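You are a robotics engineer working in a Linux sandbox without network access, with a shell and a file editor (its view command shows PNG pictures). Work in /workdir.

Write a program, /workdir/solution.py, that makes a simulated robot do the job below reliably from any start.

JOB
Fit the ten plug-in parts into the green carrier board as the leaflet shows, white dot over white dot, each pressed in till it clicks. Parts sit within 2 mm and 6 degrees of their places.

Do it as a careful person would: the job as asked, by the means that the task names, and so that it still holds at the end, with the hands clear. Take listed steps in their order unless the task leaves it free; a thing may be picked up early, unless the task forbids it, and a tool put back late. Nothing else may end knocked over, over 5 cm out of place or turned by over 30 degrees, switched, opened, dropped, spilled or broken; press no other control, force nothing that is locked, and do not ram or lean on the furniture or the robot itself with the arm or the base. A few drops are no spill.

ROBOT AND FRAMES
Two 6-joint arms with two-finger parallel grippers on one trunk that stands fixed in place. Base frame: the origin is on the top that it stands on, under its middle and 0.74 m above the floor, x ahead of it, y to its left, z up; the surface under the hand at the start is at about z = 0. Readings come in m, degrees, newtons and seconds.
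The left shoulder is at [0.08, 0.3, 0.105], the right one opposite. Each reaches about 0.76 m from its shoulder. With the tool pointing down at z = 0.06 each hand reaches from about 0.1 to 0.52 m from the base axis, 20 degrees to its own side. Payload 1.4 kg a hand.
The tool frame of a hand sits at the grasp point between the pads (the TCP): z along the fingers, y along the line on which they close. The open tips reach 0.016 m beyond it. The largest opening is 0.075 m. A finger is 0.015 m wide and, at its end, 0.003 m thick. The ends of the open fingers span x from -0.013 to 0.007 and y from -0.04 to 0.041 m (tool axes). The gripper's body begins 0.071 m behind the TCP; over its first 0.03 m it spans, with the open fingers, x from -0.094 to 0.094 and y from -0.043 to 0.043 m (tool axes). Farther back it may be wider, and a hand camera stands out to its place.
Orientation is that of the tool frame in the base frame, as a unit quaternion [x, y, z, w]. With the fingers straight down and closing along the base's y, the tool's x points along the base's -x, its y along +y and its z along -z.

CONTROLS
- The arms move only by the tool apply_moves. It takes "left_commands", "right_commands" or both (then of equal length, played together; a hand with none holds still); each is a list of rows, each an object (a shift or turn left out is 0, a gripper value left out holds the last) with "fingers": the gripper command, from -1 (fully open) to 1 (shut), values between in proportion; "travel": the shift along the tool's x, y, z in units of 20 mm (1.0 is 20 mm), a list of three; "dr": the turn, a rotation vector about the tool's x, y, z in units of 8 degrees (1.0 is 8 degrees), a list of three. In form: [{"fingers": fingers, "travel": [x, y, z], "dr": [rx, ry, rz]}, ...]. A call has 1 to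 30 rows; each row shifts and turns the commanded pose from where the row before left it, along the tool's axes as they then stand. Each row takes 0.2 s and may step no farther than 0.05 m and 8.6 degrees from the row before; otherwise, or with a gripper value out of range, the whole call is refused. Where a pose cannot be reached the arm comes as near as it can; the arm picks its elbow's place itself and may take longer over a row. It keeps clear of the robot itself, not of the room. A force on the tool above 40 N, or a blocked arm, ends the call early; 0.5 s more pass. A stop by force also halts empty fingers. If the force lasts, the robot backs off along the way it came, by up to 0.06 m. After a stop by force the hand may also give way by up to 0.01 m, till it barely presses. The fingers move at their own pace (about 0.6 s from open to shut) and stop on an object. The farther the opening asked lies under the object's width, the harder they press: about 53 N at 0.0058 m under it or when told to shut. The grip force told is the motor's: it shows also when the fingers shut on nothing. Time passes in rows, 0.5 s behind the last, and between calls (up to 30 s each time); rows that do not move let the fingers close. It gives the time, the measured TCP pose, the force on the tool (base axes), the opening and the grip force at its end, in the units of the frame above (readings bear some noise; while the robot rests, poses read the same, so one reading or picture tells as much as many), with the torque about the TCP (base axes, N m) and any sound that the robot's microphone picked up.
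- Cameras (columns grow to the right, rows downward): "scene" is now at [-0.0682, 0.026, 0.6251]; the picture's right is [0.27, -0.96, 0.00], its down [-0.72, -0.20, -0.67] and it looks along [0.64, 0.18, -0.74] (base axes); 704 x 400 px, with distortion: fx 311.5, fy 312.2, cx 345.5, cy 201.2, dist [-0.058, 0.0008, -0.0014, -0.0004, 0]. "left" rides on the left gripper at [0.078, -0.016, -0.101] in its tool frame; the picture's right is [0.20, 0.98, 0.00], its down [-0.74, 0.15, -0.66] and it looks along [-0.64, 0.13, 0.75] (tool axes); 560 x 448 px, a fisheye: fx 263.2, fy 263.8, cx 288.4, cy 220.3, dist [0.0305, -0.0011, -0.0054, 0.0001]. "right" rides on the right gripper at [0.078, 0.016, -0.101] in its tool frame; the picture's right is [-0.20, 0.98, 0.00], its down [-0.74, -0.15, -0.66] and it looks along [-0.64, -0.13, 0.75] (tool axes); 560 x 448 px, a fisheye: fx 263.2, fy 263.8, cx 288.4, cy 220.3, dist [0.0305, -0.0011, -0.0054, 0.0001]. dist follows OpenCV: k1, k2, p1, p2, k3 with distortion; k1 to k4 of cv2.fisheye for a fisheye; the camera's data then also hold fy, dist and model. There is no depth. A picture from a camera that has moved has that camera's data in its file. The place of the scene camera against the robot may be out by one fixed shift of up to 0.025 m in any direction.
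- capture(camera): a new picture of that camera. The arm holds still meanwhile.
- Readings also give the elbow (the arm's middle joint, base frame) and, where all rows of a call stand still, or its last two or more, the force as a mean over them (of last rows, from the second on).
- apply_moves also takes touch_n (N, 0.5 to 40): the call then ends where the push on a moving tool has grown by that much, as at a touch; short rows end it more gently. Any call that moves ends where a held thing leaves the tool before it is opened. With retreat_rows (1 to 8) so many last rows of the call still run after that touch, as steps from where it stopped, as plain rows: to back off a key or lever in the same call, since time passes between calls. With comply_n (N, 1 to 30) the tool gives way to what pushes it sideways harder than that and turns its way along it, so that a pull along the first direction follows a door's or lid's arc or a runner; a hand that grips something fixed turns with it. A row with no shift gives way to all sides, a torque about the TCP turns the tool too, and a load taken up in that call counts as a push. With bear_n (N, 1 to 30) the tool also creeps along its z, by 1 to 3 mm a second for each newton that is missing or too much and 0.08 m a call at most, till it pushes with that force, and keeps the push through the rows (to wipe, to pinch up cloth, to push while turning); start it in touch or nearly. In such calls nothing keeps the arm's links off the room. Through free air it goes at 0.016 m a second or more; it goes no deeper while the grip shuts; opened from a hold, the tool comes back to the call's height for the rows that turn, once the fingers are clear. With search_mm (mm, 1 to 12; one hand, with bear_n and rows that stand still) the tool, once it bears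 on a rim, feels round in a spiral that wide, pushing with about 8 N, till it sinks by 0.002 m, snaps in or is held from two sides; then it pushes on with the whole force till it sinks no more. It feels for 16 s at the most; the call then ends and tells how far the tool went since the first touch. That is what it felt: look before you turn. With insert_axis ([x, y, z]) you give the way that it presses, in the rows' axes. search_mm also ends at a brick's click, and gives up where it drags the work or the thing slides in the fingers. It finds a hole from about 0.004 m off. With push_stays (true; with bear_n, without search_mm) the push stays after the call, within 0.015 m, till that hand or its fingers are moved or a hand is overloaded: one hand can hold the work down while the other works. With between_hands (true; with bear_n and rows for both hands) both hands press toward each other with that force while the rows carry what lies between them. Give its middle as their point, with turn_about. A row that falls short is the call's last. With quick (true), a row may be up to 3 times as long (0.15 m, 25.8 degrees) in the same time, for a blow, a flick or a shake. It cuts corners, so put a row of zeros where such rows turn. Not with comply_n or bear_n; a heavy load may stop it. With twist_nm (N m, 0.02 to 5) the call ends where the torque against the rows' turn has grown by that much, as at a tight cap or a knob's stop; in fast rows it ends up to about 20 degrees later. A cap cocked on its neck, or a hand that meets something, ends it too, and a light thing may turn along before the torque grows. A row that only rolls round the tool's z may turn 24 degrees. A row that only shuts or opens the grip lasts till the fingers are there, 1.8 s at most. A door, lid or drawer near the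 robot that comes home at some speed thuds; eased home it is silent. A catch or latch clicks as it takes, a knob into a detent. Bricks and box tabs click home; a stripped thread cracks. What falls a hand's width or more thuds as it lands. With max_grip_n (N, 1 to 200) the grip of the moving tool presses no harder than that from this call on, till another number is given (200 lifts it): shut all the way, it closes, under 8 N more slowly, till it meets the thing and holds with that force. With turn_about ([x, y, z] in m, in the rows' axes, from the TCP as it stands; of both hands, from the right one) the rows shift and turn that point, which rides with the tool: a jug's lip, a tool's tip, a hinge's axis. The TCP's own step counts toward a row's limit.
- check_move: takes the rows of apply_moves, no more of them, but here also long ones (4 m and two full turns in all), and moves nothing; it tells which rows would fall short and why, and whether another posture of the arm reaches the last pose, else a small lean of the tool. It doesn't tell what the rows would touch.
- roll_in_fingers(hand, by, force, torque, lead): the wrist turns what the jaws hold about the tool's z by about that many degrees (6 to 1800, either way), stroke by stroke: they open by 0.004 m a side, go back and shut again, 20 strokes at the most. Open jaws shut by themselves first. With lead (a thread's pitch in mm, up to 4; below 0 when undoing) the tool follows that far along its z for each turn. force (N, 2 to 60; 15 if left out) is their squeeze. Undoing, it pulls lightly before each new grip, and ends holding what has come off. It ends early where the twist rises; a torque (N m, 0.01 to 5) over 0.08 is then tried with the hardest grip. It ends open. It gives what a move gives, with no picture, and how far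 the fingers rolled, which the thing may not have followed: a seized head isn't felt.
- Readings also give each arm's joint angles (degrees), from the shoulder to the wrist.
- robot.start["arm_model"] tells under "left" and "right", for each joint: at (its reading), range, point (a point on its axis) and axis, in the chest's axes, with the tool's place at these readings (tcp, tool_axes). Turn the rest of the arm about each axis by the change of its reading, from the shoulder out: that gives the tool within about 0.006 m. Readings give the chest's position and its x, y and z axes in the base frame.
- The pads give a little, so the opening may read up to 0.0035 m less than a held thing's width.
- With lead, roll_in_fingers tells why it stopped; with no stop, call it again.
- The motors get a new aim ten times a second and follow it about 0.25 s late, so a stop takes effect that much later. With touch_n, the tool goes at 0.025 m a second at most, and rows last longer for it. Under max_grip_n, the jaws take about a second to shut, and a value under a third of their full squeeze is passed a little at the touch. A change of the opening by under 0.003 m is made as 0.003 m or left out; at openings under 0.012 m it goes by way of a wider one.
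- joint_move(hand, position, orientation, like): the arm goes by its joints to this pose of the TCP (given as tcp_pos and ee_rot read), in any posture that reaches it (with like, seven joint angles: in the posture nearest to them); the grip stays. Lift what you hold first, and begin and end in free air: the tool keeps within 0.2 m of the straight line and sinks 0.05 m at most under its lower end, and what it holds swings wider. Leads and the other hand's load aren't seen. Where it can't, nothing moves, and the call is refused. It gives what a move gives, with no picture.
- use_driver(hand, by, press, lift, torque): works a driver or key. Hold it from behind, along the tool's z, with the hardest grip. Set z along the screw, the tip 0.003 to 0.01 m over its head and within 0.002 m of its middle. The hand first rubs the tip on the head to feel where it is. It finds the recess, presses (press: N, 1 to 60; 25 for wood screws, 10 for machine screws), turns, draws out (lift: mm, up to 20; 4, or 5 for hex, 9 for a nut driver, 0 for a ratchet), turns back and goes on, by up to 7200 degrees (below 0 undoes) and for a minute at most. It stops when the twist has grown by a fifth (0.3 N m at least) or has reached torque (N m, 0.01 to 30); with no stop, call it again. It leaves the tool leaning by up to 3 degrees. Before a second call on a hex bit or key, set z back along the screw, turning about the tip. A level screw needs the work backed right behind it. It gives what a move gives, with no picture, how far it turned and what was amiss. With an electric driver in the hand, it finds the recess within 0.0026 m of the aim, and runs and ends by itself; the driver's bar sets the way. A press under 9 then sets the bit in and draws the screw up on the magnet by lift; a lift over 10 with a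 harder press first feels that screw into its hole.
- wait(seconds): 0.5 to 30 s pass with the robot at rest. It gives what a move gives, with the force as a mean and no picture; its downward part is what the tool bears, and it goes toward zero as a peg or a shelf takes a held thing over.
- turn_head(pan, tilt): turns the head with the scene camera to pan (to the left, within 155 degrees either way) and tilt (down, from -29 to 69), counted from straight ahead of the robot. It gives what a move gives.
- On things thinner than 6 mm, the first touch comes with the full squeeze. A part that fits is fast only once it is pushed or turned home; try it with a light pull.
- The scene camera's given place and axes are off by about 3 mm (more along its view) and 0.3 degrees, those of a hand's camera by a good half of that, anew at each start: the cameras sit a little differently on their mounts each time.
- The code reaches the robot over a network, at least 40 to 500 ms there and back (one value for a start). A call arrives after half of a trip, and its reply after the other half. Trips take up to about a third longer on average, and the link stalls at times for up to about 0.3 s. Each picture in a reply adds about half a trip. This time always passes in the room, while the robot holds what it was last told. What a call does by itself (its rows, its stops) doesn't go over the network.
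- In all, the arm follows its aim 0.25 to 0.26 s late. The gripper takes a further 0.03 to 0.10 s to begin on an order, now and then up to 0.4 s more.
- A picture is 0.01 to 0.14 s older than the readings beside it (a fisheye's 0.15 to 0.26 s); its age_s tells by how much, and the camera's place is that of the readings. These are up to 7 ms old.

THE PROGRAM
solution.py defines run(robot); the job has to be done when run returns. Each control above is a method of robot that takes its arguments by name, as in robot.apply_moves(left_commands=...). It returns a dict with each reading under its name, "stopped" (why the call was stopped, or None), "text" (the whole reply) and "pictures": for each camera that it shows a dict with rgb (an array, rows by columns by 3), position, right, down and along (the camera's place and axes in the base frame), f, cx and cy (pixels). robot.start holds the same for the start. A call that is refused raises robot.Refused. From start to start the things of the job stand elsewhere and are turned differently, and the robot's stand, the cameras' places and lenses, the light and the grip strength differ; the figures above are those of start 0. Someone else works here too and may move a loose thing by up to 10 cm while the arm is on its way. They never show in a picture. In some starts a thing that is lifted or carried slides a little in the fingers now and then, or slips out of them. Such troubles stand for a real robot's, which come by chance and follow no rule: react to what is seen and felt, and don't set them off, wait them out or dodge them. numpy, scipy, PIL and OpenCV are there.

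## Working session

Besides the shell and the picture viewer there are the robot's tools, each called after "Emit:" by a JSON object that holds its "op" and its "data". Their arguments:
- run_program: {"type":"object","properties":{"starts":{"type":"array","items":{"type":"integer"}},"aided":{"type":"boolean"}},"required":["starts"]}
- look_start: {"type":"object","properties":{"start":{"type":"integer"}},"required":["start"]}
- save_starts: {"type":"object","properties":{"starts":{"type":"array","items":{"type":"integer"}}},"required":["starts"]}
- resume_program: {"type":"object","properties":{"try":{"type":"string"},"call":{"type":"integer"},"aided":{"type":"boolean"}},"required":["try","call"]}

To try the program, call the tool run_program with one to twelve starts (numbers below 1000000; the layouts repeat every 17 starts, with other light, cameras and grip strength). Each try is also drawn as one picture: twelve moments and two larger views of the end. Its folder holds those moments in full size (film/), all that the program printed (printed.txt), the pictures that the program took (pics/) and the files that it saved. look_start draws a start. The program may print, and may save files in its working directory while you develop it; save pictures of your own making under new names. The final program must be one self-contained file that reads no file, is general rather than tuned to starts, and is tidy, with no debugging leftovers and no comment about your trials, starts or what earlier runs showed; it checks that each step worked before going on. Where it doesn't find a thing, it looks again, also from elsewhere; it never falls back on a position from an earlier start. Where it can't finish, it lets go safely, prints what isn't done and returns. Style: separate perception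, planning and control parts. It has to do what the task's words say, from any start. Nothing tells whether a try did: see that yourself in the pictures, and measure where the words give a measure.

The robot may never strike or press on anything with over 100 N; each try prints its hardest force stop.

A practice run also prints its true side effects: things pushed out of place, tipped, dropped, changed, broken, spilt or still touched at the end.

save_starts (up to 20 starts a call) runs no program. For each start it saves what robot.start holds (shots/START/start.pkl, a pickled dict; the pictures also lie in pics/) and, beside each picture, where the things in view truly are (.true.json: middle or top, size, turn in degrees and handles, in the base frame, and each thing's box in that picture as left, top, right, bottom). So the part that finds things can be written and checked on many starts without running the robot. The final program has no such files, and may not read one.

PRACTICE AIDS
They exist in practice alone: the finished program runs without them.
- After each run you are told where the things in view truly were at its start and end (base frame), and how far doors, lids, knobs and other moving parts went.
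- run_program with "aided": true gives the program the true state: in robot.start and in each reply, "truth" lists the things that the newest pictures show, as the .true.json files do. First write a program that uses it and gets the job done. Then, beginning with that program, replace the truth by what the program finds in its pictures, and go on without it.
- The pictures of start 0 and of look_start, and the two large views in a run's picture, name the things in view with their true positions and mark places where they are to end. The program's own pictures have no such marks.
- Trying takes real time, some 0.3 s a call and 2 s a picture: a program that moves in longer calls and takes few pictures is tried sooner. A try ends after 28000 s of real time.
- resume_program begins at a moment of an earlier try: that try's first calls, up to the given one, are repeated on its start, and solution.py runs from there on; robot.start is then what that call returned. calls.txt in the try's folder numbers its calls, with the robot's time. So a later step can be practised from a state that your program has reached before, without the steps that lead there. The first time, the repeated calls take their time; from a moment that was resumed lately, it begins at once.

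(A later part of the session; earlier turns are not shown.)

```bash
cd /workdir && cat src/b_things.py src/c_render.py
```

```text
# Colours of a material's upward and sideways faces, as multiples of the table's colour.
MATERIALS = {
    "green": ((0.22, 0.62, 0.42), (0.15, 0.40, 0.28)),
    "grey": ((0.62, 0.70, 0.95), (0.40, 0.45, 0.60)),
    "white": ((1.20, 1.33, 1.65), (0.75, 0.82, 0.98)),
    "print": ((0.75, 1.00, 1.10), (0.75, 1.00, 1.10)),
    "lining": ((0.50, 0.55, 0.65), (0.50, 0.55, 0.65)),
    "dark": ((0.15, 0.17, 0.20), (0.13, 0.14, 0.16)),
    "black": ((0.25, 0.28, 0.36), (0.15, 0.17, 0.21)),
    "red": ((0.92, 0.25, 0.30), (0.60, 0.15, 0.18)),
    "blue": ((0.32, 0.62, 1.35), (0.12, 0.25, 0.65)),
    "navy": ((0.18, 0.40, 1.10), (0.10, 0.22, 0.60)),
    "purple": ((0.65, 0.32, 1.10), (0.40, 0.18, 0.70)),
    "yellow": ((1.15, 1.05, 0.20), (0.75, 0.65, 0.10)),
    "orange": ((1.25, 0.72, 0.25), (0.85, 0.45, 0.14)),
    "teal": ((0.25, 0.95, 1.00), (0.12, 0.55, 0.55)),
    "metal": ((0.90, 1.00, 1.25), (0.65, 0.70, 0.82)),
    "can on black": ((0.90, 1.00, 1.25), (0.22, 0.25, 0.30)),
    "can on yellow": ((0.90, 1.00, 1.25), (0.85, 0.75, 0.15)),
    "copper": ((0.70, 0.35, 0.18), (0.55, 0.26, 0.12)),
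    "finger": ((0.27, 0.30, 0.38), (0.27, 0.30, 0.38)),
}

BOARD_HEIGHT = 0.018      # top of the green board over the table
SOCKET_HEIGHT = 5.7
SOCKET_WALL = 2.2

# Plug-in modules: length and width. Each has a long header at -x, a short one and the dot at +x.
MODULES = {"driver": (28, 24), "regulator": (34, 22), "processor": (56, 26), "sensor": (22, 18), "radio": (38, 20)}

# The board's places in the order of the leaflet: part, middle, field colour, label width.
# The board's x runs to the right along its rows, its y from the buzzer's row to the drivers'.
Place = namedtuple("Place", "kind at colour label")
PLACES = [Place(*place) for place in (
    ("driver", (-71.8, 44.8), "red", 24), ("driver", (-25.8, 44.8), "red", 24), ("driver", (20.1, 44.8), "red", 24),
    ("regulator", (69.0, 44.8), "blue", 31),
    ("processor", (-57.9, -1.0), "black", 32),
    ("sensor", (8.15, -1.0), "purple", 20.5),
    ("radio", (64.1, -1.0), "yellow", 16),
    ("relay", (-58.0, -44.95), "orange", 17), ("fuse", (0.1, -44.95), "teal", 13), ("buzzer", (58.1, -44.95), "black", 21))]


def seat_on_board(place):
    return shift(*np.multiply(PLACES[place].at, MM), 0)


@lru_cache(None)
def board_model():
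    model = Model()
    model.add("plate", "grey", (0, 0), (237, 170.5), (-BOARD_HEIGHT / MM, -11))
    model.add("board", "green", (0, 0), (203.7, 141), (-1.6, 0))

    def socket(name, at, size, floor):
        model.add(name, "white", at, np.add(size, SOCKET_WALL * (1 + np.ndim(size))), (0, SOCKET_HEIGHT))
        model.hollow(name, "lining", floor, at, size, 0.3)

    for index, (kind, (x, y), colour, label) in enumerate(PLACES):
        if kind in MODULES:
            length, width = MODULES[kind]
            field, end = (length + 8.8, width + 8.8), length / 2 - 2.5
            socket((index, "long"), (x - end, y), (5.3, width + 0.25), "dark")
            socket((index, "short"), (x + end, y + 3), (5.3, width - 5.75), "dark")
            model.add((index, "dot"), "white", (x + end, y - width / 2 + 1.27), 2.43, (0, 0.1))
        else:
            field, size = {"relay": ((29, 23), (20.2, 14.2)), "fuse": ((29, 18), (20.2, 9.2)),
                           "buzzer": ((27, 27), 9.3)}[kind]
            socket(index, (x, y), size, colour)
        model.add("outline", "white", (x, y), np.add(field, 1), (0, 0.03))
        model.add(index, colour, (x, y), field, (0, 0.06))
        model.add("label", "print", (x, y - field[1] / 2 - 3.4), (label, 3.7), (0, 0.03))
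    return model.done()


# ---- The parts. Each has its origin under the middle of its plug, and the board's axes once it is seated.

HEADER_HEIGHT, PCB_TOP = 8.5, 10.1
PLUGS = {"relay": (24, 18, 25), "fuse": (22, 10, 20), "buzzer": (18, 18, 17)}
PCB_COLOURS = {"driver": "red", "regulator": "navy", "processor": "black", "sensor": "purple", "radio": "yellow"}

# What stands on each module: material, middle, size or radius, height over the PCB.
COMPONENTS = {
    "driver": [("metal", (0, 0.1), (15.2, 15), 2.1)] + [("metal", (3.45 * i, 0.1), (1.4, 15), 10.8) for i in range(-2, 3)],
    "regulator": [("black", (-4.7, 0.5), (11.2, 11.2), 6.5), ("metal", (5.9, 4.8), 3.7, 9.8),
                  ("metal", (5.9, -4.7), 3.7, 9.8)],
    "processor": [("can on black", (-2.9, -0.1), (22.1, 18.1), 3.9), ("metal", (15.6, -9.6), (8, 6), 3),
                  ("black", (15.2, 3.5), (7.5, 7), 2)],
    "sensor": [("white", (0, 0), (9.8, 13.7), 7.8)],
    "radio": [("can on yellow", (-5.05, 0), (13.8, 13.8), 3.25), ("copper", (7.8, 0.3), 2.9, 9)],
}


@lru_cache(None)
def part_model(kind):
    model = Model()
    if kind == "buzzer":
        return model.add("body", "black", (0, 0), 8.95, (0, 17)).add("hole", "metal", (0, 0), 1.4, (17, 17.1)).done()
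    if kind in PLUGS:
        length, width, height = PLUGS[kind]
        plug, body, size = ("black", "orange", (19.7, 13.8)) if kind == "relay" else ("teal", "teal", (19.8, 8.6))
        model.add("plug", plug, (0, 0), size, (0, 7)).add("body", body, (0, 0), (length, width), (7, height))
        if kind == "fuse":
            model.add("print", "print", (0, 0), (14.5, 4.6), (height, height + 0.1))
        return model.done()
    length, width = MODULES[kind]
    model.add("long", "black", (2.5 - length / 2, 0), (5, width - 0.4), (0, HEADER_HEIGHT))
    model.add("short", "black", (length / 2 - 2.5, 3), (5, width - 6.4), (0, HEADER_HEIGHT))
    model.add("pcb", PCB_COLOURS[kind], (0, 0), (length, width), (HEADER_HEIGHT, PCB_TOP))
    model.add("dot", "white", (length / 2 - 3, 3 - width / 2), 2.5, (PCB_TOP, PCB_TOP + 0.15))
    for index, (material, at, size, height) in enumerate(COMPONENTS[kind]):
        model.add(index if kind != "driver" else index > 0, material, at, size, (PCB_TOP, PCB_TOP + height))
    if kind == "sensor":
        top = PCB_TOP + COMPONENTS[kind][0][3]
        model.add("arrow", "dark", (0, -1.95), (2, 6), (top, top + 0.1))
        model.add_hull("arrow", "dark", [(x, y, z) for x, y in ((-3.3, 0.35), (3.3, 0.35), (0, 5.35)) for z in (top, top + 0.1)])
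    return model.done()


# How many ways round a part fits its socket.
SYMMETRY = {**dict.fromkeys(MODULES, 1), "relay": 2, "fuse": 2, "buzzer": 12}

# Grips from above: the direction of closing, width, height of the fingertips, whether they leave the socket free.
TOP_GRIPS = {
    "driver": [(0, 15.2, 14, True), (90, 15, 14, True)],
    "sensor": [(0, 9.8, 13, True), (90, 13.7, 13, True)],
    "regulator": [(0, 34, 4, False), (90, 22, 5, True)],
    "processor": [(0, 56, 4, False), (90, 26, 5, True)],
    "radio": [(0, 38, 4, False), (90, 20, 5, True)],
    "relay": [(0, 24, 13, True), (90, 18, 13, True)],
    "fuse": [(0, 22, 11.5, True), (90, 10, 11.5, True)],
    "buzzer": [(angle, 17.5, 11, True) for angle in range(0, 180, 30)],
}

# Grips for a part that lies: the axis of closing, width, where the pads go.
SIDE_GRIPS = {
    **{kind: [(X, length, (0, 1, 6.5)), (Y, width, (0, 0, 8))] for kind, (length, width) in MODULES.items()},
    "relay": [(X, 24, (0, 0, 15)), (Y, 18, (0, 0, 15)), (Z, 25, (0, 0, 12.5))],
    "fuse": [(X, 22, (0, 0, 13)), (Y, 10, (0, 0, 13)), (Z, 20, (0, 0, 10))],
    "buzzer": [(X, 18, (0, 0, 8.5)), (Y, 18, (0, 0, 8.5)), (Z, 17, (0, 0, 8.5))],
}


def on_table(model, pose):
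    """A part that is turned like this, with its middle over the origin and its lowest point on the table."""
    return shift(*-carry(pose, model.middle)[:2], -carry(pose, model.points)[:, Z].min()) @ pose


@lru_cache(None)
def resting_faces(kind):
    """The poses of a part that stands, lies on a side, stands on an end or is upside down."""
    return [on_table(part_model(kind), turn) for turn in [np.eye(4), *spin(X, rad([90, -90])), *spin(Y, rad([90, -90])), spin(X, np.pi)]]


# ---- The gripper, in the tool's frame. A finger's sections: z, back, inner and outer front, inner and outer face.

FINGER_SECTIONS = [(15.7, -4.5, 5.0, 7.1, 0.17, 2.15), (-11.3, -31.9, 12.4, 6.3, 0.7, 7.6), (-50, -56, 20.5, 7, 4.6, 24)]
FINGER_ROOT = [(-26, -42, 14, 6, 3, 13), (-48, -60, 20, 11, 3, 27), (-75, -70, 22, 20, 2, 27)]


def add_fingers(model, sections, opening):
    rings = [[(back, inner, z), (back, outer, z), (front, inner, z), (corner, outer, z)]
             for z, back, front, corner, inner, outer in sections]
    for side in (-1, 1):
        for upper, lower in zip(rings, rings[1:]):
            model.add_hull(side, "finger", (np.array(upper + lower) + (0, opening / 2, 0)) * (1, side, 1))
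    return model


@lru_cache(64)
def finger_model(opening):
    return add_fingers(Model(), FINGER_SECTIONS, opening).done()


@lru_cache(64)
def gripper_bulk(opening):
    """A generous shape round the gripper behind its fingertips."""
    model = add_fingers(Model(), FINGER_ROOT, opening)
    return model.add("body", "finger", (-36, 0), (116, 100), (-200, -63)).done()
# =============================================================================
# PERCEPTION: pictures, drawing the models, fitting them
# =============================================================================

FISHEYE_EDGE = rad(59)    # beyond this angle a hand's picture goes dark
LENS_BLUR = 1.0           # pixels
PIXELS_PER_SAMPLE = 12    # neighbouring pixels that together tell as much as one free sample


class Picture:
    """One camera picture with its lens model."""

    _ray_tables = {}

    def __init__(self, data):
        self.rgb = np.asarray(data["rgb"], np.float32) / 255
        self.focal = np.array([data["f"], data.get("fy", data["f"])])
        self.centre = np.array([data["cx"], data["cy"]])
        self.dist = np.asarray(data.get("dist", np.zeros(5)), float)
        self.fisheye = data.get("model") == "fisheye"
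        u, _, v = np.linalg.svd(np.array([data["right"], data["down"], data["along"]]).T)
        self.given = frame(u @ v, data["position"])
        self.size = self.rgb.shape[1], self.rgb.shape[0]
        self.valid = np.pad(np.ones_like(self.rgb[2:-2, 2:-2, 0], bool), 2)
        if self.fisheye:
            self.valid &= self.ray_table(1)[..., 2] > np.cos(FISHEYE_EDGE)

    def project(self, points):
        """Pixels of points that are given in the camera's frame."""
        k = self.dist
        if self.fisheye:
            radius = np.hypot(points[..., 0], points[..., 1]) + 1e-12
            angle = np.minimum(np.arctan2(radius, points[..., 2]), 1.6)
            gain = angle * np.polyval([k[3], k[2], k[1], k[0], 1], angle ** 2) / radius
            flat = points[..., :2] * gain[..., None]
        else:
            flat = np.clip(points[..., :2] / np.maximum(points[..., 2:], 1e-3), -1.6, 1.6)
            flat = flat + self._distortion(flat)
        return flat * self.focal + self.centre

    def _distortion(self, flat):
        k, x, y = self.dist, flat[..., 0], flat[..., 1]
        r2 = x * x + y * y
        radial = r2 * (k[0] + r2 * (k[1] + r2 * k[4]))
        return np.stack([x * radial + 2 * k[2] * x * y + k[3] * (r2 + 2 * x * x),
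                         y * radial + 2 * k[3] * x * y + k[2] * (r2 + 2 * y * y)], -1)

    def rays(self, pixels):
        """Unit rays through pixels, in the camera's frame."""
        k, seen = self.dist, (np.asarray(pixels, float) - self.centre) / self.focal
        if self.fisheye:
            angle = radius = norm(seen, axis=-1, keepdims=True) + 1e-12
            for _ in range(5):
                angle = radius / np.polyval([k[3], k[2], k[1], k[0], 1], angle ** 2)
            return np.concatenate([seen * np.sin(angle) / radius, np.cos(angle)], -1)
        flat = seen
        for _ in range(8):
            flat = seen - self._distortion(flat)
        ray = np.concatenate([flat, np.ones_like(flat[..., :1])], -1)
        return ray / norm(ray, axis=-1, keepdims=True)

    def ray_table(self, fine):
        """Rays for the whole picture, fine x fine of them to a pixel."""
        key = (fine, self.size, *self.focal, *self.centre, *self.dist)
        if key not in self._ray_tables:
            axes = [(np.arange(n * fine) + 0.5) / fine - 0.5 for n in self.size]
            rows = [self.rays(np.stack([axes[0], np.full_like(axes[0], y)], -1)) for y in axes[1]]
            self._ray_tables[key] = np.array(rows, np.float32)
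        return self._ray_tables[key]

    def window(self, points, margin):
        """The pixel box (left, top, right, bottom) round some points."""
        pixels = self.project(points)
        low = np.clip(np.floor(pixels.min(0)) - margin, 0, self.size)
        high = np.clip(np.ceil(pixels.max(0)) + margin + 1, 0, self.size)
        return tuple(int(v) for v in (*low, *high))

    def pixel_jacobian(self, points):
        step = 1e-5
        return np.stack([self.project(points + step * axis) - self.project(points - step * axis)
                         for axis in np.eye(3)], -1) / (2 * step)


def blur(image, sigma):
    return cv2.GaussianBlur(image, (0, 0), sigma, borderType=cv2.BORDER_REPLICATE) if sigma else image


def grow(mask, pixels):
    kernel = cv2.getStructuringElement(cv2.MORPH_ELLIPSE, (2 * pixels + 1,) * 2)
    return cv2.dilate(mask.astype(np.uint8), kernel) > 0


def sample(image, pixels):
    pixels = pixels.astype(np.float32)
    return cv2.remap(image, pixels[:, :1], pixels[:, 1:], cv2.INTER_LINEAR,
                     borderMode=cv2.BORDER_REPLICATE)[:, 0]


def extreme(values, rows, pick, better):
    """Per pixel, the least or greatest of some planes' values, and that plane."""
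    best, plane = values[rows[0]], np.full(values.shape[1:], rows[0], np.int16)
    for row in rows[1:]:
        plane[better(values[row], best)] = row
        best = pick(best, values[row])
    return best, plane


def cut(planes, camera, rays):
    """Inverse distances at which rays enter and leave a convex body, with the planes met."""
    slack = planes[:, 3] - planes[:, :3] @ camera[:3, 3]
    slack[np.abs(slack) < 1e-7] = 1e-7
    slopes = (planes[:, :3] @ camera[:3, :3] / slack[:, None]).astype(np.float32)
    values = (slopes @ rays.reshape(-1, 3).T).reshape(len(planes), *rays.shape[:2])
    front, back = np.flatnonzero(slack < 0), np.flatnonzero(slack > 0)
    if not len(front):
        nothing = np.zeros(rays.shape[:2], np.float32)
        return nothing, nothing.astype(np.int16), nothing, values
    enter, plane = extreme(values, front, np.minimum, np.less)
    leave = np.maximum(values[back].max(0), 0) if len(back) else np.zeros_like(enter)
    return enter, plane, leave, (values, back)


class Drawing:
    """Models ray-cast into a window of a picture: which face each ray meets, and how near."""

    def __init__(self, picture, items, window, fine=2):
        self.picture, self.window, self.fine = picture, window, fine
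        left, top, right, bottom = window
        self.pixels = np.s_[top:bottom, left:right]
        rays = picture.ray_table(fine)[top * fine:bottom * fine, left * fine:right * fine]
        self.face = np.zeros(rays.shape[:2], np.int16)
        self.nearness = np.zeros(rays.shape[:2], np.float32)
        self.owner = np.concatenate([[-1]] + [np.full(len(m.tags), i) for i, (m, _) in enumerate(items)])
        self.expected = np.vstack([[1, 1, 1]] + [model.colours((picture.given @ pose)[Z, :3]) for model, pose in items],
                                  dtype=np.float32)
        first = 1
        for model, pose in items:
            self._draw(model, pose, rays, first)
            first += len(model.tags)

    def _draw(self, model, pose, rays, first):
        camera = inv(pose)
        probes = self.picture.project(carry(pose, model.probes)) - self.window[:2]
        limit = rays.shape[1], rays.shape[0]
        low, high = probes.min(1), probes.max(1)
        margin = 1.5 + 0.02 * (high - low).max(1, keepdims=True)
        low = np.clip((low - margin) * self.fine, 0, limit).astype(int)
        high = np.clip((high + margin + 1) * self.fine, 0, limit).astype(int)
        for solid, (x0, y0), (x1, y1) in zip(model.solids, low, high):
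            if x1 <= x0 or y1 <= y0:
                continue
            area = np.s_[y0:y1, x0:x1]
            enter, plane, leave, _ = cut(solid.planes, camera, rays[area])
            hit, face = enter > leave, solid.faces[plane]
            if solid.hollow is not None and hit.any():
                mouth, _, wall, (values, back) = cut(solid.hollow.planes, camera, rays[area])
                inside = (mouth >= enter) & (wall < enter)
                plane = extreme(values, back, np.maximum, np.greater)[1]
                enter = np.where(inside, wall, enter)
                face = np.where(inside, solid.hollow.faces[plane], face)
            hit &= enter > self.nearness[area]
            np.copyto(self.nearness[area], enter, where=hit)
            np.copyto(self.face[area], face + np.int16(first), where=hit)

    def shrink(self, image):
        left, top, right, bottom = self.window
        return cv2.resize(image, (right - left, bottom - top), interpolation=cv2.INTER_AREA)

    def paint(self, colours, sigma):
        return blur(self.shrink(np.take(colours, self.face, axis=0)), sigma)

    def cover(self, item):
        """The share of each pixel that shows one of the items."""
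        return self.shrink(np.take((self.owner == item).astype(np.float32), self.face))

    def shares(self):
        """A sparse matrix: the share of each pixel that each face covers."""
        height, width = (n // self.fine for n in self.face.shape)
        faces = self.face.reshape(height, self.fine, width, self.fine).transpose(0, 2, 1, 3).ravel()
        count = self.fine ** 2
        return sparse.csr_matrix((np.full(len(faces), 1 / count, np.float32), faces.astype(np.int32),
                                  np.arange(0, len(faces) + 1, count)), (height * width, len(self.owner)))

    def seen_colours(self, usable, start, trust):
        """The colour of each face as the picture shows it; small faces stay near their start colour."""
        shares, image = self.shares(), self.picture.rgb[self.pixels]
        weight = usable.astype(np.float32)
        area = (shares.T @ weight.ravel())[:, None]
        colours = start.copy()
        for _ in range(4):
            drawn = blur((shares @ colours).reshape(image.shape), LENS_BLUR)
            error = blur((image - drawn) * weight[..., None], LENS_BLUR)
            colours += (shares.T @ error.reshape(-1, 3) + trust * (start - colours)) / (area + trust)
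        return np.clip(colours, 0, 1)

    def nearest_surface(self, reach):
        """For each pixel, the distance to the nearest surface within reach, and the item it belongs to."""
        middle = np.s_[self.fine // 2::self.fine, self.fine // 2::self.fine]
        nearness, owner = self.nearness[middle], self.owner[self.face[middle]]
        kernel = cv2.getStructuringElement(cv2.MORPH_ELLIPSE, (2 * reach + 1,) * 2)
        best, whose = np.zeros_like(nearness), np.full(owner.shape, -1)
        for item in np.unique(owner[owner >= 0]):
            near = cv2.dilate(np.where(owner == item, nearness, 0).astype(np.float32), kernel)
            whose[near > best] = item
            best = np.maximum(best, near)
        return 1 / np.maximum(best, 1e-3), whose


def band_pass(image, usable, sigma, flatten=0.85):
    """An image smoothed by sigma, and freed from slow changes of light and of contrast."""
    weight = usable.astype(np.float32)

    def smooth(values, width):
        return blur(values * weight[..., None], width).reshape(values.shape) / (blur(weight, width)[..., None] + 1e-4)

    image = np.maximum(image, 0.01) ** 0.6
    detail = smooth(image, sigma) - flatten * smooth(image, 2.5 + 2 * sigma)
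    return 0.1 * detail / np.sqrt(smooth((detail ** 2).sum(-1, keepdims=True), 2 + 2 * sigma) + 0.02 ** 2)


class Match:
    """A drawing set against the picture, to pull one of its items into place."""

    def __init__(self, drawing, item, pose, colours, usable, sigma, most=5000):
        picture = self.picture = drawing.picture
        self.corner = np.array(drawing.window[:2])
        self.seen = band_pass(picture.rgb[drawing.pixels], usable, sigma)
        self.drawn = band_pass(drawing.paint(colours, LENS_BLUR), usable, sigma)
        slope = np.stack([cv2.Scharr(self.drawn, cv2.CV_32F, *d) / 32 for d in ((1, 0), (0, 1))], -1)
        reach = int(round(1.5 + sigma))
        distance, whose = drawing.nearest_surface(reach)
        strength = np.sqrt((slope ** 2).sum((2, 3))) * ((whose == item) & ~grow(~usable, reach - 1))
        rows, cols = np.nonzero(strength > max(0.06 * strength.max(), 1e-3))
        keep = np.s_[::len(rows) // most + 1]
        rows, cols = self.at = rows[keep], cols[keep]
        self.count = len(rows)
        points = picture.ray_table(1)[drawing.pixels][rows, cols] * distance[rows, cols, None]
        self.points = carry(inv(pose), points)
        self.template = self.drawn[rows, cols]
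        along = slope[rows, cols] @ (picture.pixel_jacobian(points.astype(float)) @ pose[:3, :3])
        self.jacobian = np.concatenate([along, np.cross(self.points[:, None], along)], -1)

    def residual(self, pose):
        return sample(self.seen, self.picture.project(carry(pose, self.points)) - self.corner) - self.template

    def normal_equations(self, pose):
        """The information matrix and the pull on the item's twist."""
        error = self.residual(pose)
        size = (error ** 2).sum(1)
        scale = max(np.median(size), 1e-4)
        weight = 1 / (scale + size / 3) / PIXELS_PER_SAMPLE
        weighted = (self.jacobian * weight[:, None, None]).reshape(-1, 6)
        return weighted.T @ self.jacobian.reshape(-1, 6), -weighted.T @ error.ravel()

    def agreement(self, pose):
        """The correlation of drawn and seen, 1 at best."""
        drawn = self.template - self.template.mean(0)
        seen = self.residual(pose) + self.template
        seen -= seen.mean(0)
        return float((drawn * seen).sum() / (norm(drawn) * norm(seen) + 1e-9))
```

```bash
cd /workdir && cat src/d_views.py src/d_z_finding.py
```

```text
Fit = namedtuple("Fit", "pose agreement information")
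NO_FIT = Fit(None, 0.0, None)


def belief(pose, axes, shifts_mm, turns_deg):
    """The information matrix for a pose's twist, from its spreads along and about some axes."""
    turn = np.kron(np.eye(2), axes[:3, :3].T @ pose[:3, :3])
    return turn.T @ np.diag(np.r_[np.multiply(shifts_mm, MM), rad(turns_deg)] ** -2.0) @ turn


class View:
    """A picture with the place of its camera, the pixels that may be used and what is known to stand in it."""

    def __init__(self, picture, camera, usable, props=()):
        self.picture, self.camera, self.usable, self.props = picture, camera, usable, list(props)
        self._grounds = {}
        self.light = self._table_colour()

    def _meet(self, rays, height):
        rays = rays @ self.camera[:3, :3].T
        return place_of(self.camera) + rays * (height - self.camera[Z, 3]) / np.minimum(rays[..., Z:], -1e-3)

    def point_at(self, pixel, height):
        return self._meet(self.picture.rays(pixel), height)

    def ground(self, height=0.0, step=1):
        """For each pixel, the point of a level plane that it shows."""
        if (height, step) not in self._grounds:
            self._grounds[height, step] = self._meet(self.picture.ray_table(1)[::step, ::step], height)
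        return self._grounds[height, step]

    def _table_colour(self):
        """The commonest light, warm colour in the work area."""
        chosen = self.usable[::3, ::3] & in_work_area(self.ground(step=3))
        colours = self.picture.rgb[::3, ::3][chosen if chosen.sum() > 200 else self.usable[::3, ::3]]
        warmth = np.log((colours[:, :2] + 0.02) / (colours[:, 1:] + 0.02))
        warm = (np.abs(warmth - (0.12, 0.22)) < (0.17, 0.16)).all(1) & (colours[:, 1] > 0.2)
        return np.median(colours[warm] if warm.sum() > 50 else colours, 0)

    @cached_property
    def contrast(self):
        """For each pixel, its colour as a multiple of the table's colour round about."""
        smooth, table = blur(self.picture.rgb, 0.7) + 0.02, self.light + 0.02
        for tint, darkest, sigma in ((0.16, 0.35, 6), (0.1, 0.7, 3)):
            weight = (table_like(smooth / table, tint, darkest) & self.usable).astype(np.float32)
            weight = cv2.erode(weight, np.ones((3, 3)))[::4, ::4, None].repeat(3, -1)
            known = blur(smooth[::4, ::4] * weight, sigma) + 1e-3 * (self.light + 0.02)
            table = cv2.resize(known / (blur(weight, sigma) + 1e-3), self.picture.size)
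        return smooth / table

    @cached_property
    def bare(self):
        """Which pixels show the bare table."""
        return table_like(self.contrast, 0.13, 0.55) & self.usable

    def pixels(self, points):
        return self.picture.project(carry(inv(self.camera), points))

    def sees(self, points):
        """Which of the points fall on usable pixels."""
        local = carry(inv(self.camera), points)
        pixels = np.round(self.picture.project(local)).astype(int)
        inside = (local[..., 2] > 0.01) & ((pixels >= 0) & (pixels < self.picture.size)).all(-1)
        pixels[~inside] = 0
        return inside & self.usable[pixels[..., 1], pixels[..., 0]]

    def shows_bare(self, point, hidden):
        """Whether the table is plainly empty where a thing should be."""
        if not self.sees(point[None])[0] or norm(point - place_of(self.camera)) > 2.2 * self.camera[Z, 3]:
            return False
        col, row = self.pixels(point).round().astype(int)
        return (self.bare & ~hidden)[max(row - 2, 0):row + 3, max(col - 2, 0):col + 3].all()

    def draw(self, model, pose, others=(), fine=2, margin=12):
        """A drawing of the model, with all else that is known, in a window round it; None if it is out of sight."""
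        back = inv(self.camera)
        window = self.picture.window(carry(back @ pose, model.outline), margin)
        if min(window[2] - window[0], window[3] - window[1]) < margin + 4:
            return None
        items = [(m, back @ p) for m, p in [(model, pose), *others, *self.props]]
        return Drawing(self.picture, items, window, fine)

    def misfit(self, model, pose, others, window):
        """How much of a window a drawing leaves unexplained, whatever the faces' colours."""
        back = inv(self.camera)
        drawing = Drawing(self.picture, [(m, back @ p) for m, p in [(model, pose), *others, *self.props]], window)
        usable = self.usable[drawing.pixels]
        drawn = drawing.paint(drawing.seen_colours(usable, drawing.expected * self.light, 3), LENS_BLUR)
        error = np.sqrt(self.picture.rgb[drawing.pixels] / self.light) - np.sqrt(drawn / self.light)
        return np.log1p((error ** 2).sum(-1) / 0.12 ** 2)[usable].sum()

    def fit(self, model, pose, prior, sigmas, others=(), riders=()):
        """Pulls a model onto the picture, coarse to fine. The prior holds it to where it began; riders move with it."""
        anchor, back = pose, inv(self.camera)
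        for sigma in sigmas:
            company = [*others, *((rider, pose @ place) for rider, place in riders)]
            drawing = self.draw(model, pose, company, fine=1 if sigma > 2.2 else 2 if sigma > 0.8 else 3)
            if drawing is None:
                return NO_FIT
            usable, colours = self.usable[drawing.pixels], drawing.expected * self.light
            if sigma < 2:
                colours = drawing.seen_colours(usable, colours, 3)
            match = Match(drawing, 0, back @ pose, colours, usable, sigma)
            if match.count < 20:
                return NO_FIT
            for _ in range(12):
                information, pull = match.normal_equations(back @ pose)
                step = np.linalg.solve(information + prior, pull - prior @ twist_between(anchor, pose))
                pose = nudge(pose, step)
                if norm(step[:3]) < 0.02 * MM:
                    break
        return Fit(pose, match.agreement(back @ pose), information)


def table_like(contrast, tint, darkest):
    logs = np.log(contrast)
    return ((np.hypot(logs[..., 0] - logs[..., 1], logs[..., 2] - logs[..., 1]) < tint)
            & (contrast[..., 1] > darkest) & (contrast[..., 1] < 1.6))


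def in_work_area(points):
    return (points[..., 0] > -0.02) & (points[..., 0] < 0.62) & (np.abs(points[..., 1]) < 0.7)


def hand_view(data, arm, joints, opening):
    picture, tool, opening = Picture(data), arm.true_pose(joints), round(max(opening, 0) / MM, 1)
    bulk = Drawing(picture, [(gripper_bulk(round(opening)), inv(arm.mount))], (0, 0, *picture.size), 1)
    return View(picture, tool @ arm.mount, picture.valid & ~grow(bulk.cover(0) > 0, 3), [(finger_model(opening), tool)])


def fit_fingers(view, others):
    """Where the camera sits on the gripper, going by the fingers in its picture."""
    (model, tool), = view.props
    fit = View(view.picture, view.camera, view.usable).fit(
        model, tool, belief(tool, tool, [2] * 3, [0.03] * 3), (3, 2, 1.2, 0.8), others)
    return NO_FIT if fit.pose is None else fit._replace(pose=inv(fit.pose) @ view.camera)


def fit_board(view, guess, doubt, others=(), riders=()):
    """The board in a hand's view, if it lies within doubt (m) of the guess."""
    model, loose = board_model(), belief(guess, guess, [30] * 3, [6] * 3)
    if doubt > 0.008:
        steps = np.arange(-int(doubt / 0.014), int(doubt / 0.014) + 1) * 0.014
        best = NO_FIT
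        for x, y in sorted(itertools.product(steps, steps), key=norm):
            best = max(best, view.fit(model, shift(x, y, 0) @ guess, loose, (9, 6, 4, 2.5), others, riders), key=agreement_of)
            if best.agreement > 0.72:
                break
        guess = best.pose
    fit = NO_FIT if guess is None else view.fit(model, guess, loose, (4, 2.5, 1.9, 1.5, 1, 1), others, riders)
    return fit if fit.agreement > 0.62 else NO_FIT


def facing_camera(view, point):
    """A frame with its z along the line of sight to a point."""
    along = unit(point - place_of(view.camera))
    right = unit(np.cross(view.camera[:3, Y], along))
    return frame(np.array([right, np.cross(along, right), along]).T)


def fit_held(view, model, tool, held, others=()):
    """A held part's pose in the tool's frame. One picture can't tell its distance well, so that is kept, like its turn."""
    pose = tool @ held
    sight = facing_camera(view, place_of(pose))
    prior = belief(pose, sight, (2, 2, 0.05), [np.inf] * 3) + belief(pose, tool, [np.inf, 0.5, np.inf], [0.05] * 3)
    window = view.picture.window(carry(inv(view.camera) @ pose, model.outline), 16)
    way = unit(np.cross(sight[:3, Z], tool[:3, Y]))
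    fits = [view.fit(model, shift(*way * slid * MM) @ pose, prior, (1.9, 1.2, 0.7), others) for slid in (0, -2.5, 2.5, -5, 5)]
    fits = [fit for fit in fits if fit.agreement > 0.3]
    best = min(fits, default=NO_FIT, key=lambda fit: view.misfit(model, fit.pose, others, window)
               * (1 + 10 * gap_between(pose, fit.pose)[0]))
    fit_held.all = [(round(float(twist_between(pose, f.pose)[:3] @ pose[:3, :3].T @ way * 1000), 1), round(f.agreement, 2), round(view.misfit(model, f.pose, others, window))) for f in fits]  # DEBUG
    return NO_FIT if best.pose is None else best._replace(pose=inv(tool) @ best.pose)


class Imprint:
    """How a held part looks between the fingers. It tells whether the part has slid since."""

    REACH = 8

    def __init__(self, view, model, pose):
        drawing = view.draw(model, pose, margin=self.REACH + 1)
        self.pixels, self.mask = drawing.pixels, ~grow(drawing.cover(0) < 0.5, 2) & view.usable[drawing.pixels]
        self.pattern = self._pattern(view)[self.REACH:-self.REACH, self.REACH:-self.REACH]

    def _pattern(self, view):
        return band_pass(view.picture.rgb[self.pixels], self.mask, 0.8, flatten=1) * self.mask[..., None]

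    def matches(self, view):
        _, likeness, _, at = cv2.minMaxLoc(cv2.matchTemplate(self._pattern(view), self.pattern, cv2.TM_CCOEFF_NORMED))
        self.last = round(likeness, 2), at[0] - self.REACH, at[1] - self.REACH  # DEBUG
        return likeness > 0.5 and norm(np.subtract(at, self.REACH)) < 1.5


def agreement_of(fit):
    return fit.agreement


class Calibration:
    """Finds the board's place and the arms' errors together, from the hands' views of the board."""

    BOARD_SPREAD = np.r_[0.02, 0.02, rad(0.5)]
    # An arm's errors: the twist of its foot, the joints' zeros, the twist of its tool.
    ARM_USUAL = np.r_[0, 0, 0, rad([0, -0.7, 0]), np.zeros(9), rad([-0.1, -0.45, 0])]
    ARM_SPREAD = np.r_[[15 * MM] * 3, rad([0.25, 0.3, 0.1]), rad([2.5] * 6), [1.0 * MM] * 3, rad([0.15] * 3)]
    SIGHTING_SPREAD = np.r_[[0.7 * MM] * 3, rad([0.3, 0.4, 0.2])]
    READING_SPREAD = 3 * MM       # of the TCP's place in the posture that an arm starts in

    def __init__(self, start_joints, board):
        self.start_joints, self.first_board, self.board = start_joints, board, board
        self.sightings = {arm: [] for arm in start_joints}
        self.spread = np.r_[self.BOARD_SPREAD, np.tile(self.ARM_SPREAD, len(start_joints))]
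        self.state = np.zeros(len(self.spread))

    def add(self, arm, joints, board_in_camera):
        self.sightings[arm].append((joints, inv(board_in_camera)))
        self.solve()

    def solve(self):
        self.state = least_squares(self._errors, self.state, x_scale=self.spread, loss="soft_l1", max_nfev=10).x
        self._errors(self.state)

    def _errors(self, state):
        self.board = nudge(self.first_board, np.r_[state[:2], 0, 0, 0, state[2]])
        errors = [state / self.spread]
        for (arm, start), values in zip(self.start_joints.items(), np.split(state[3:], len(self.start_joints))):
            foot, arm.joint_errors, tool = np.split(values + self.ARM_USUAL, 3)
            arm.base_error, arm.tool_error = nudge(shift(*arm.foot), foot) @ shift(*-arm.foot), nudge(np.eye(4), tool)
            errors.append(place_of(arm.true_pose(start) - arm.read_pose(start)) / self.READING_SPREAD)
            if self.sightings[arm]:
                joints, cameras = map(np.array, zip(*self.sightings[arm]))
                twists = twist_between(arm.true_pose(joints), self.board @ cameras @ inv(arm.mount))
                errors.append((twists / self.SIGHTING_SPREAD).ravel())
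        return np.concatenate(errors)
# =============================================================================
# PERCEPTION: finding the board, the leaflet and the parts
# =============================================================================

Sighting = namedtuple("Sighting", "kind pose score")
LEAFLET_WIDTH, LEAFLET_LEAN = 0.42, rad(27)
SHEEN = np.float32([0.9, 1.0, 1.3])    # the lamps' white, as a multiple of the table's colour


def find_board(view):
    """The board in a scene view, wherever and however it lies."""
    tint, ground = view.picture.rgb / view.light, view.ground(BOARD_HEIGHT)
    green = (tint[..., 1] > 1.6 * tint[..., 0]) & (tint[..., 1] > 1.2 * tint[..., 2]) & in_work_area(ground) & view.usable
    count, labels, stats, _ = cv2.connectedComponentsWithStats(grow(green, 2).astype(np.uint8))
    best = NO_FIT
    for label in 1 + np.argsort(-stats[1:, cv2.CC_STAT_AREA])[:3]:
        middle, size, angle = cv2.minAreaRect(ground[green & (labels == label)][:, :2].astype(np.float32))
        if not 0.1 < max(size) < 0.3:
            continue
        turns = sorted(rad(angle + np.arange(0, 360, 90)), key=np.sin)
        for turn, (x, y) in itertools.product(turns, sorted(itertools.product((0, -0.015, 0.015), repeat=2), key=norm)):
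            guess = spin(Z, turn, (middle[0] + x, middle[1] + y, BOARD_HEIGHT))
            fit = view.fit(board_model(), guess, belief(guess, guess, [30, 30, 15], [0.5, 0.5, 8]), (4, 3, 2, 1, 0.6))
            best = max(best, fit, key=agreement_of)
            if best.agreement > 0.75:
                return best
    return best if best.agreement > 0.6 else NO_FIT


def find_leaflet(views):
    """The leaflet's frame, at the middle of its lower edge, where paper meets table; None if it isn't seen."""
    cell, best, best_score = 0.004, None, 0.4
    ahead, across = np.meshgrid(np.arange(0.25, 0.66, cell), np.arange(-0.8, 0.8, cell), indexing="ij")
    papers = []
    for view in views:
        tint = (blur(view.picture.rgb, 0.7) + 0.02) / (view.light + 0.02)
        papers.append(np.clip(np.log(tint[..., 2] / tint[..., 0]) / 0.14, 0, 1) * (tint[..., 1] > 0.6))
    for yaw in rad(np.arange(-30, 31, 1.5)):
        points = carry(spin(Z, yaw), np.stack([ahead, across, 0 * ahead], -1))
        seen = [view.sees(points).astype(np.float32) for view in views]
        paper = sum(s * cv2.remap(p, view.pixels(points).astype(np.float32), None, cv2.INTER_LINEAR)
                    for view, p, s in zip(views, papers, seen))

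        def strip(width, rows, cols=0):
            mean = [cv2.blur(image, (round(width / cell), 3)) for image in (paper, sum(seen))]
            return np.roll((mean[0] + 0.05) / (mean[1] + 0.1), (-rows, -round(cols / cell)), (0, 1))

        beyond = LEAFLET_WIDTH / 2 + 0.02
        score = strip(LEAFLET_WIDTH, 2) - strip(LEAFLET_WIDTH, -2) - 0.15 * (strip(0.03, 2, beyond) + strip(0.03, 2, -beyond))
        score[~in_work_area(points)] = 0
        at = np.unravel_index(score[3:-3].argmax(), score[3:-3].shape)
        if score[3:-3][at] > best_score:
            best, best_score = spin(Z, yaw, points[3:-3][at]) @ spin(Y, LEAFLET_LEAN), score[3:-3][at]
    return best


def outline_mask(view, blocks=(), rods=()):
    """The pixels that some blocks and rods cover."""
    mask, back = np.zeros(view.usable.shape, np.uint8), inv(view.camera)
    cube = np.array([p for p in itertools.product((-1, -0.5, 0, 0.5, 1), repeat=3) if 1 in np.abs(p)])
    for pose, half in blocks:
        points = carry(back, np.maximum(carry(pose, cube * half), (-np.inf, -np.inf, 0)))
        points = points[points[:, Z] > 0.25 * norm(points, axis=1)]
        if len(points) > 2:
            cv2.fillConvexPoly(mask, cv2.convexHull(view.picture.project(points).round().astype(np.int32)), 1)
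    for a, b, radius in rods:
        for point in carry(back, span(a, b, 0.015)):
            if point[Z] > max(0.4 * norm(point), 0.12):
                size = view.picture.focal[0] * radius / (norm(point) if view.picture.fisheye else point[Z])
                cv2.circle(mask, tuple(int(v) for v in view.picture.project(point)), int(size), 1, -1)
    return mask > 0


class Blob:
    """A patch that isn't table, to be explained by one of the parts."""

    SLIDE = 8

    def __init__(self, view, mask, open_ground):
        self.view, self.mask = view, mask
        self.middle = view.ground(0.01)[mask].mean(0)
        self.pixel_size = norm(self.middle - place_of(view.camera)) / view.picture.focal[0]
        self.whole = open_ground[grow(mask, 2)].mean() > 0.97
        self._open = np.pad(open_ground.astype(np.float32), self.SLIDE)
        seen = (np.sqrt(view.contrast) - 1) * (grow(mask, 3) & open_ground)[..., None]
        self._seen = np.pad(seen.astype(np.float32), ((self.SLIDE,) * 2,) * 2 + ((0, 0),))
        self._energy = (seen ** 2).sum()

    def explain(self, kind, pose, slide=True, sheen=0.2):
        """The share of the patch's contrast that a part explains, slid to where it does so best."""
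        model, view = part_model(kind), self.view
        window = view.picture.window(carry(inv(view.camera) @ pose, model.outline), 3)
        left, top, right, bottom = window
        if min(right - left, bottom - top) < 4:
            return Sighting(kind, pose, -1.0)
        drawing = Drawing(view.picture, [(model, inv(view.camera) @ pose)], window, 1 + (self.pixel_size > 1.2 * MM or not slide))
        gloss = sheen * np.sqrt(drawing.expected.max(1)) * (drawing.owner == 0)
        drawn = np.sqrt(drawing.paint(np.hypot(drawing.expected, gloss[:, None] * SHEEN), 1.2)) - 1
        area = np.s_[top:bottom + 2 * self.SLIDE, left:right + 2 * self.SLIDE]
        gain = (2 * cv2.matchTemplate(self._seen[area], drawn, cv2.TM_CCORR)
                - cv2.matchTemplate(self._open[area], (drawn ** 2).sum(-1), cv2.TM_CCORR))
        row, col = np.unravel_index(gain.argmax(), gain.shape) if slide else (self.SLIDE, self.SLIDE)
        middle = carry(pose, model.middle)
        moved = view.point_at(view.pixels(middle) + (col - self.SLIDE, row - self.SLIDE), middle[Z])
        return Sighting(kind, shift(*(moved - middle)) @ pose, gain[row, col] / self._energy)

    def sightings(self, kind, face, yaws):
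        return sorted((self.explain(kind, spin(Z, yaw, (*self.middle[:2], 0)) @ face) for yaw in yaws), key=lambda s: -s.score)

    def recall(self, kind, pose):
        """A part that rests as it was seen to, where the patch is."""
        model = part_model(kind)
        offset = (self.middle - carry(pose, model.middle))[:2]
        return self.explain(kind, shift(*offset, -carry(pose, model.outline)[:, Z].min()) @ pose)

    def recognise(self, kinds, tumbled=False):
        """The likeliest parts and poses, best first."""
        ways = [(kind, face) for kind in kinds for face in resting_faces(kind)[:6 if tumbled else 1 + (kind in PLUGS)]]
        ways.sort(key=lambda way: -self.sightings(*way, rad(np.arange(0, 360, 51.5)))[0].score)
        found = [s for way in ways[:3] for s in self.sightings(*way, rad(np.arange(0, 360, 15)))]
        return sorted(found, key=lambda s: -s.score)

    def pinpoint(self, sightings, others, expected=()):
        """The best of some sightings once each has been fitted closely. The expected ones are always among them."""
        rivals, results = list(expected), []
        for sighting in sightings:
            if sighting.score > sightings[0].score - 0.2 and all(differ(sighting, rival) for rival in rivals):
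                rivals.append(sighting)
        for kind, pose, _ in rivals[:5]:
            prior = belief(pose, np.eye(4), [10, 10, 1.5], [0.1, 0.1, 10])
            fit = self.view.fit(part_model(kind), pose, prior, (3, 2, 1.2, 0.7), others)
            if fit.pose is not None:
                score = (fit.agreement + max(self.explain(kind, fit.pose, False, sheen).score for sheen in (0, 0.3, 0.55))) / 2
                score -= 10 * max(abs(fit.pose[Z, 3] - pose[Z, 3]) - 0.004, 0)
                results.append(Sighting(kind, along_sight(fit.pose, place_of(self.view.camera), shift(*place_of(pose))), score))
        self.results = sorted(results, key=lambda s: -s.score)  # DEBUG
        return max(results, key=lambda s: s.score, default=sightings[0]._replace(score=0.0))


def differ(a, b):
    """Whether two sightings would look unlike each other."""
    alike = a.pose @ spin(Z, np.linspace(0, 2 * np.pi, SYMMETRY[a.kind], endpoint=False))
    return a.kind != b.kind or norm(twist_between(alike, b.pose)[:, 3:], axis=1).min() > rad(35)


def find_blobs(view, hidden):
    """The patches of a part's size on the table, outside the hidden pixels."""
    ground, camera = view.ground(0.01), place_of(view.camera)
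    open_ground = view.usable & ~hidden & in_work_area(ground) & (norm(ground - camera, axis=-1) < 2.2 * camera[Z])
    count, labels, stats, centres = cv2.connectedComponentsWithStats((open_ground & ~view.bare).astype(np.uint8))
    blobs = []
    for label in range(1, count):
        pixel_size = norm(view.point_at(centres[label], 0.01) - place_of(view.camera)) / view.picture.focal[0]
        area, extent = stats[label, cv2.CC_STAT_AREA] * pixel_size ** 2, stats[label, 2:4].max() * pixel_size
        if area > 90 * MM ** 2 and extent < 0.11:
            border = grow(labels == label, 2) & (labels != label)
            if view.bare[border].mean() > 0.4 and in_work_area(ground[border]).all():
                blobs.append(Blob(view, labels == label, open_ground))
    return blobs
```

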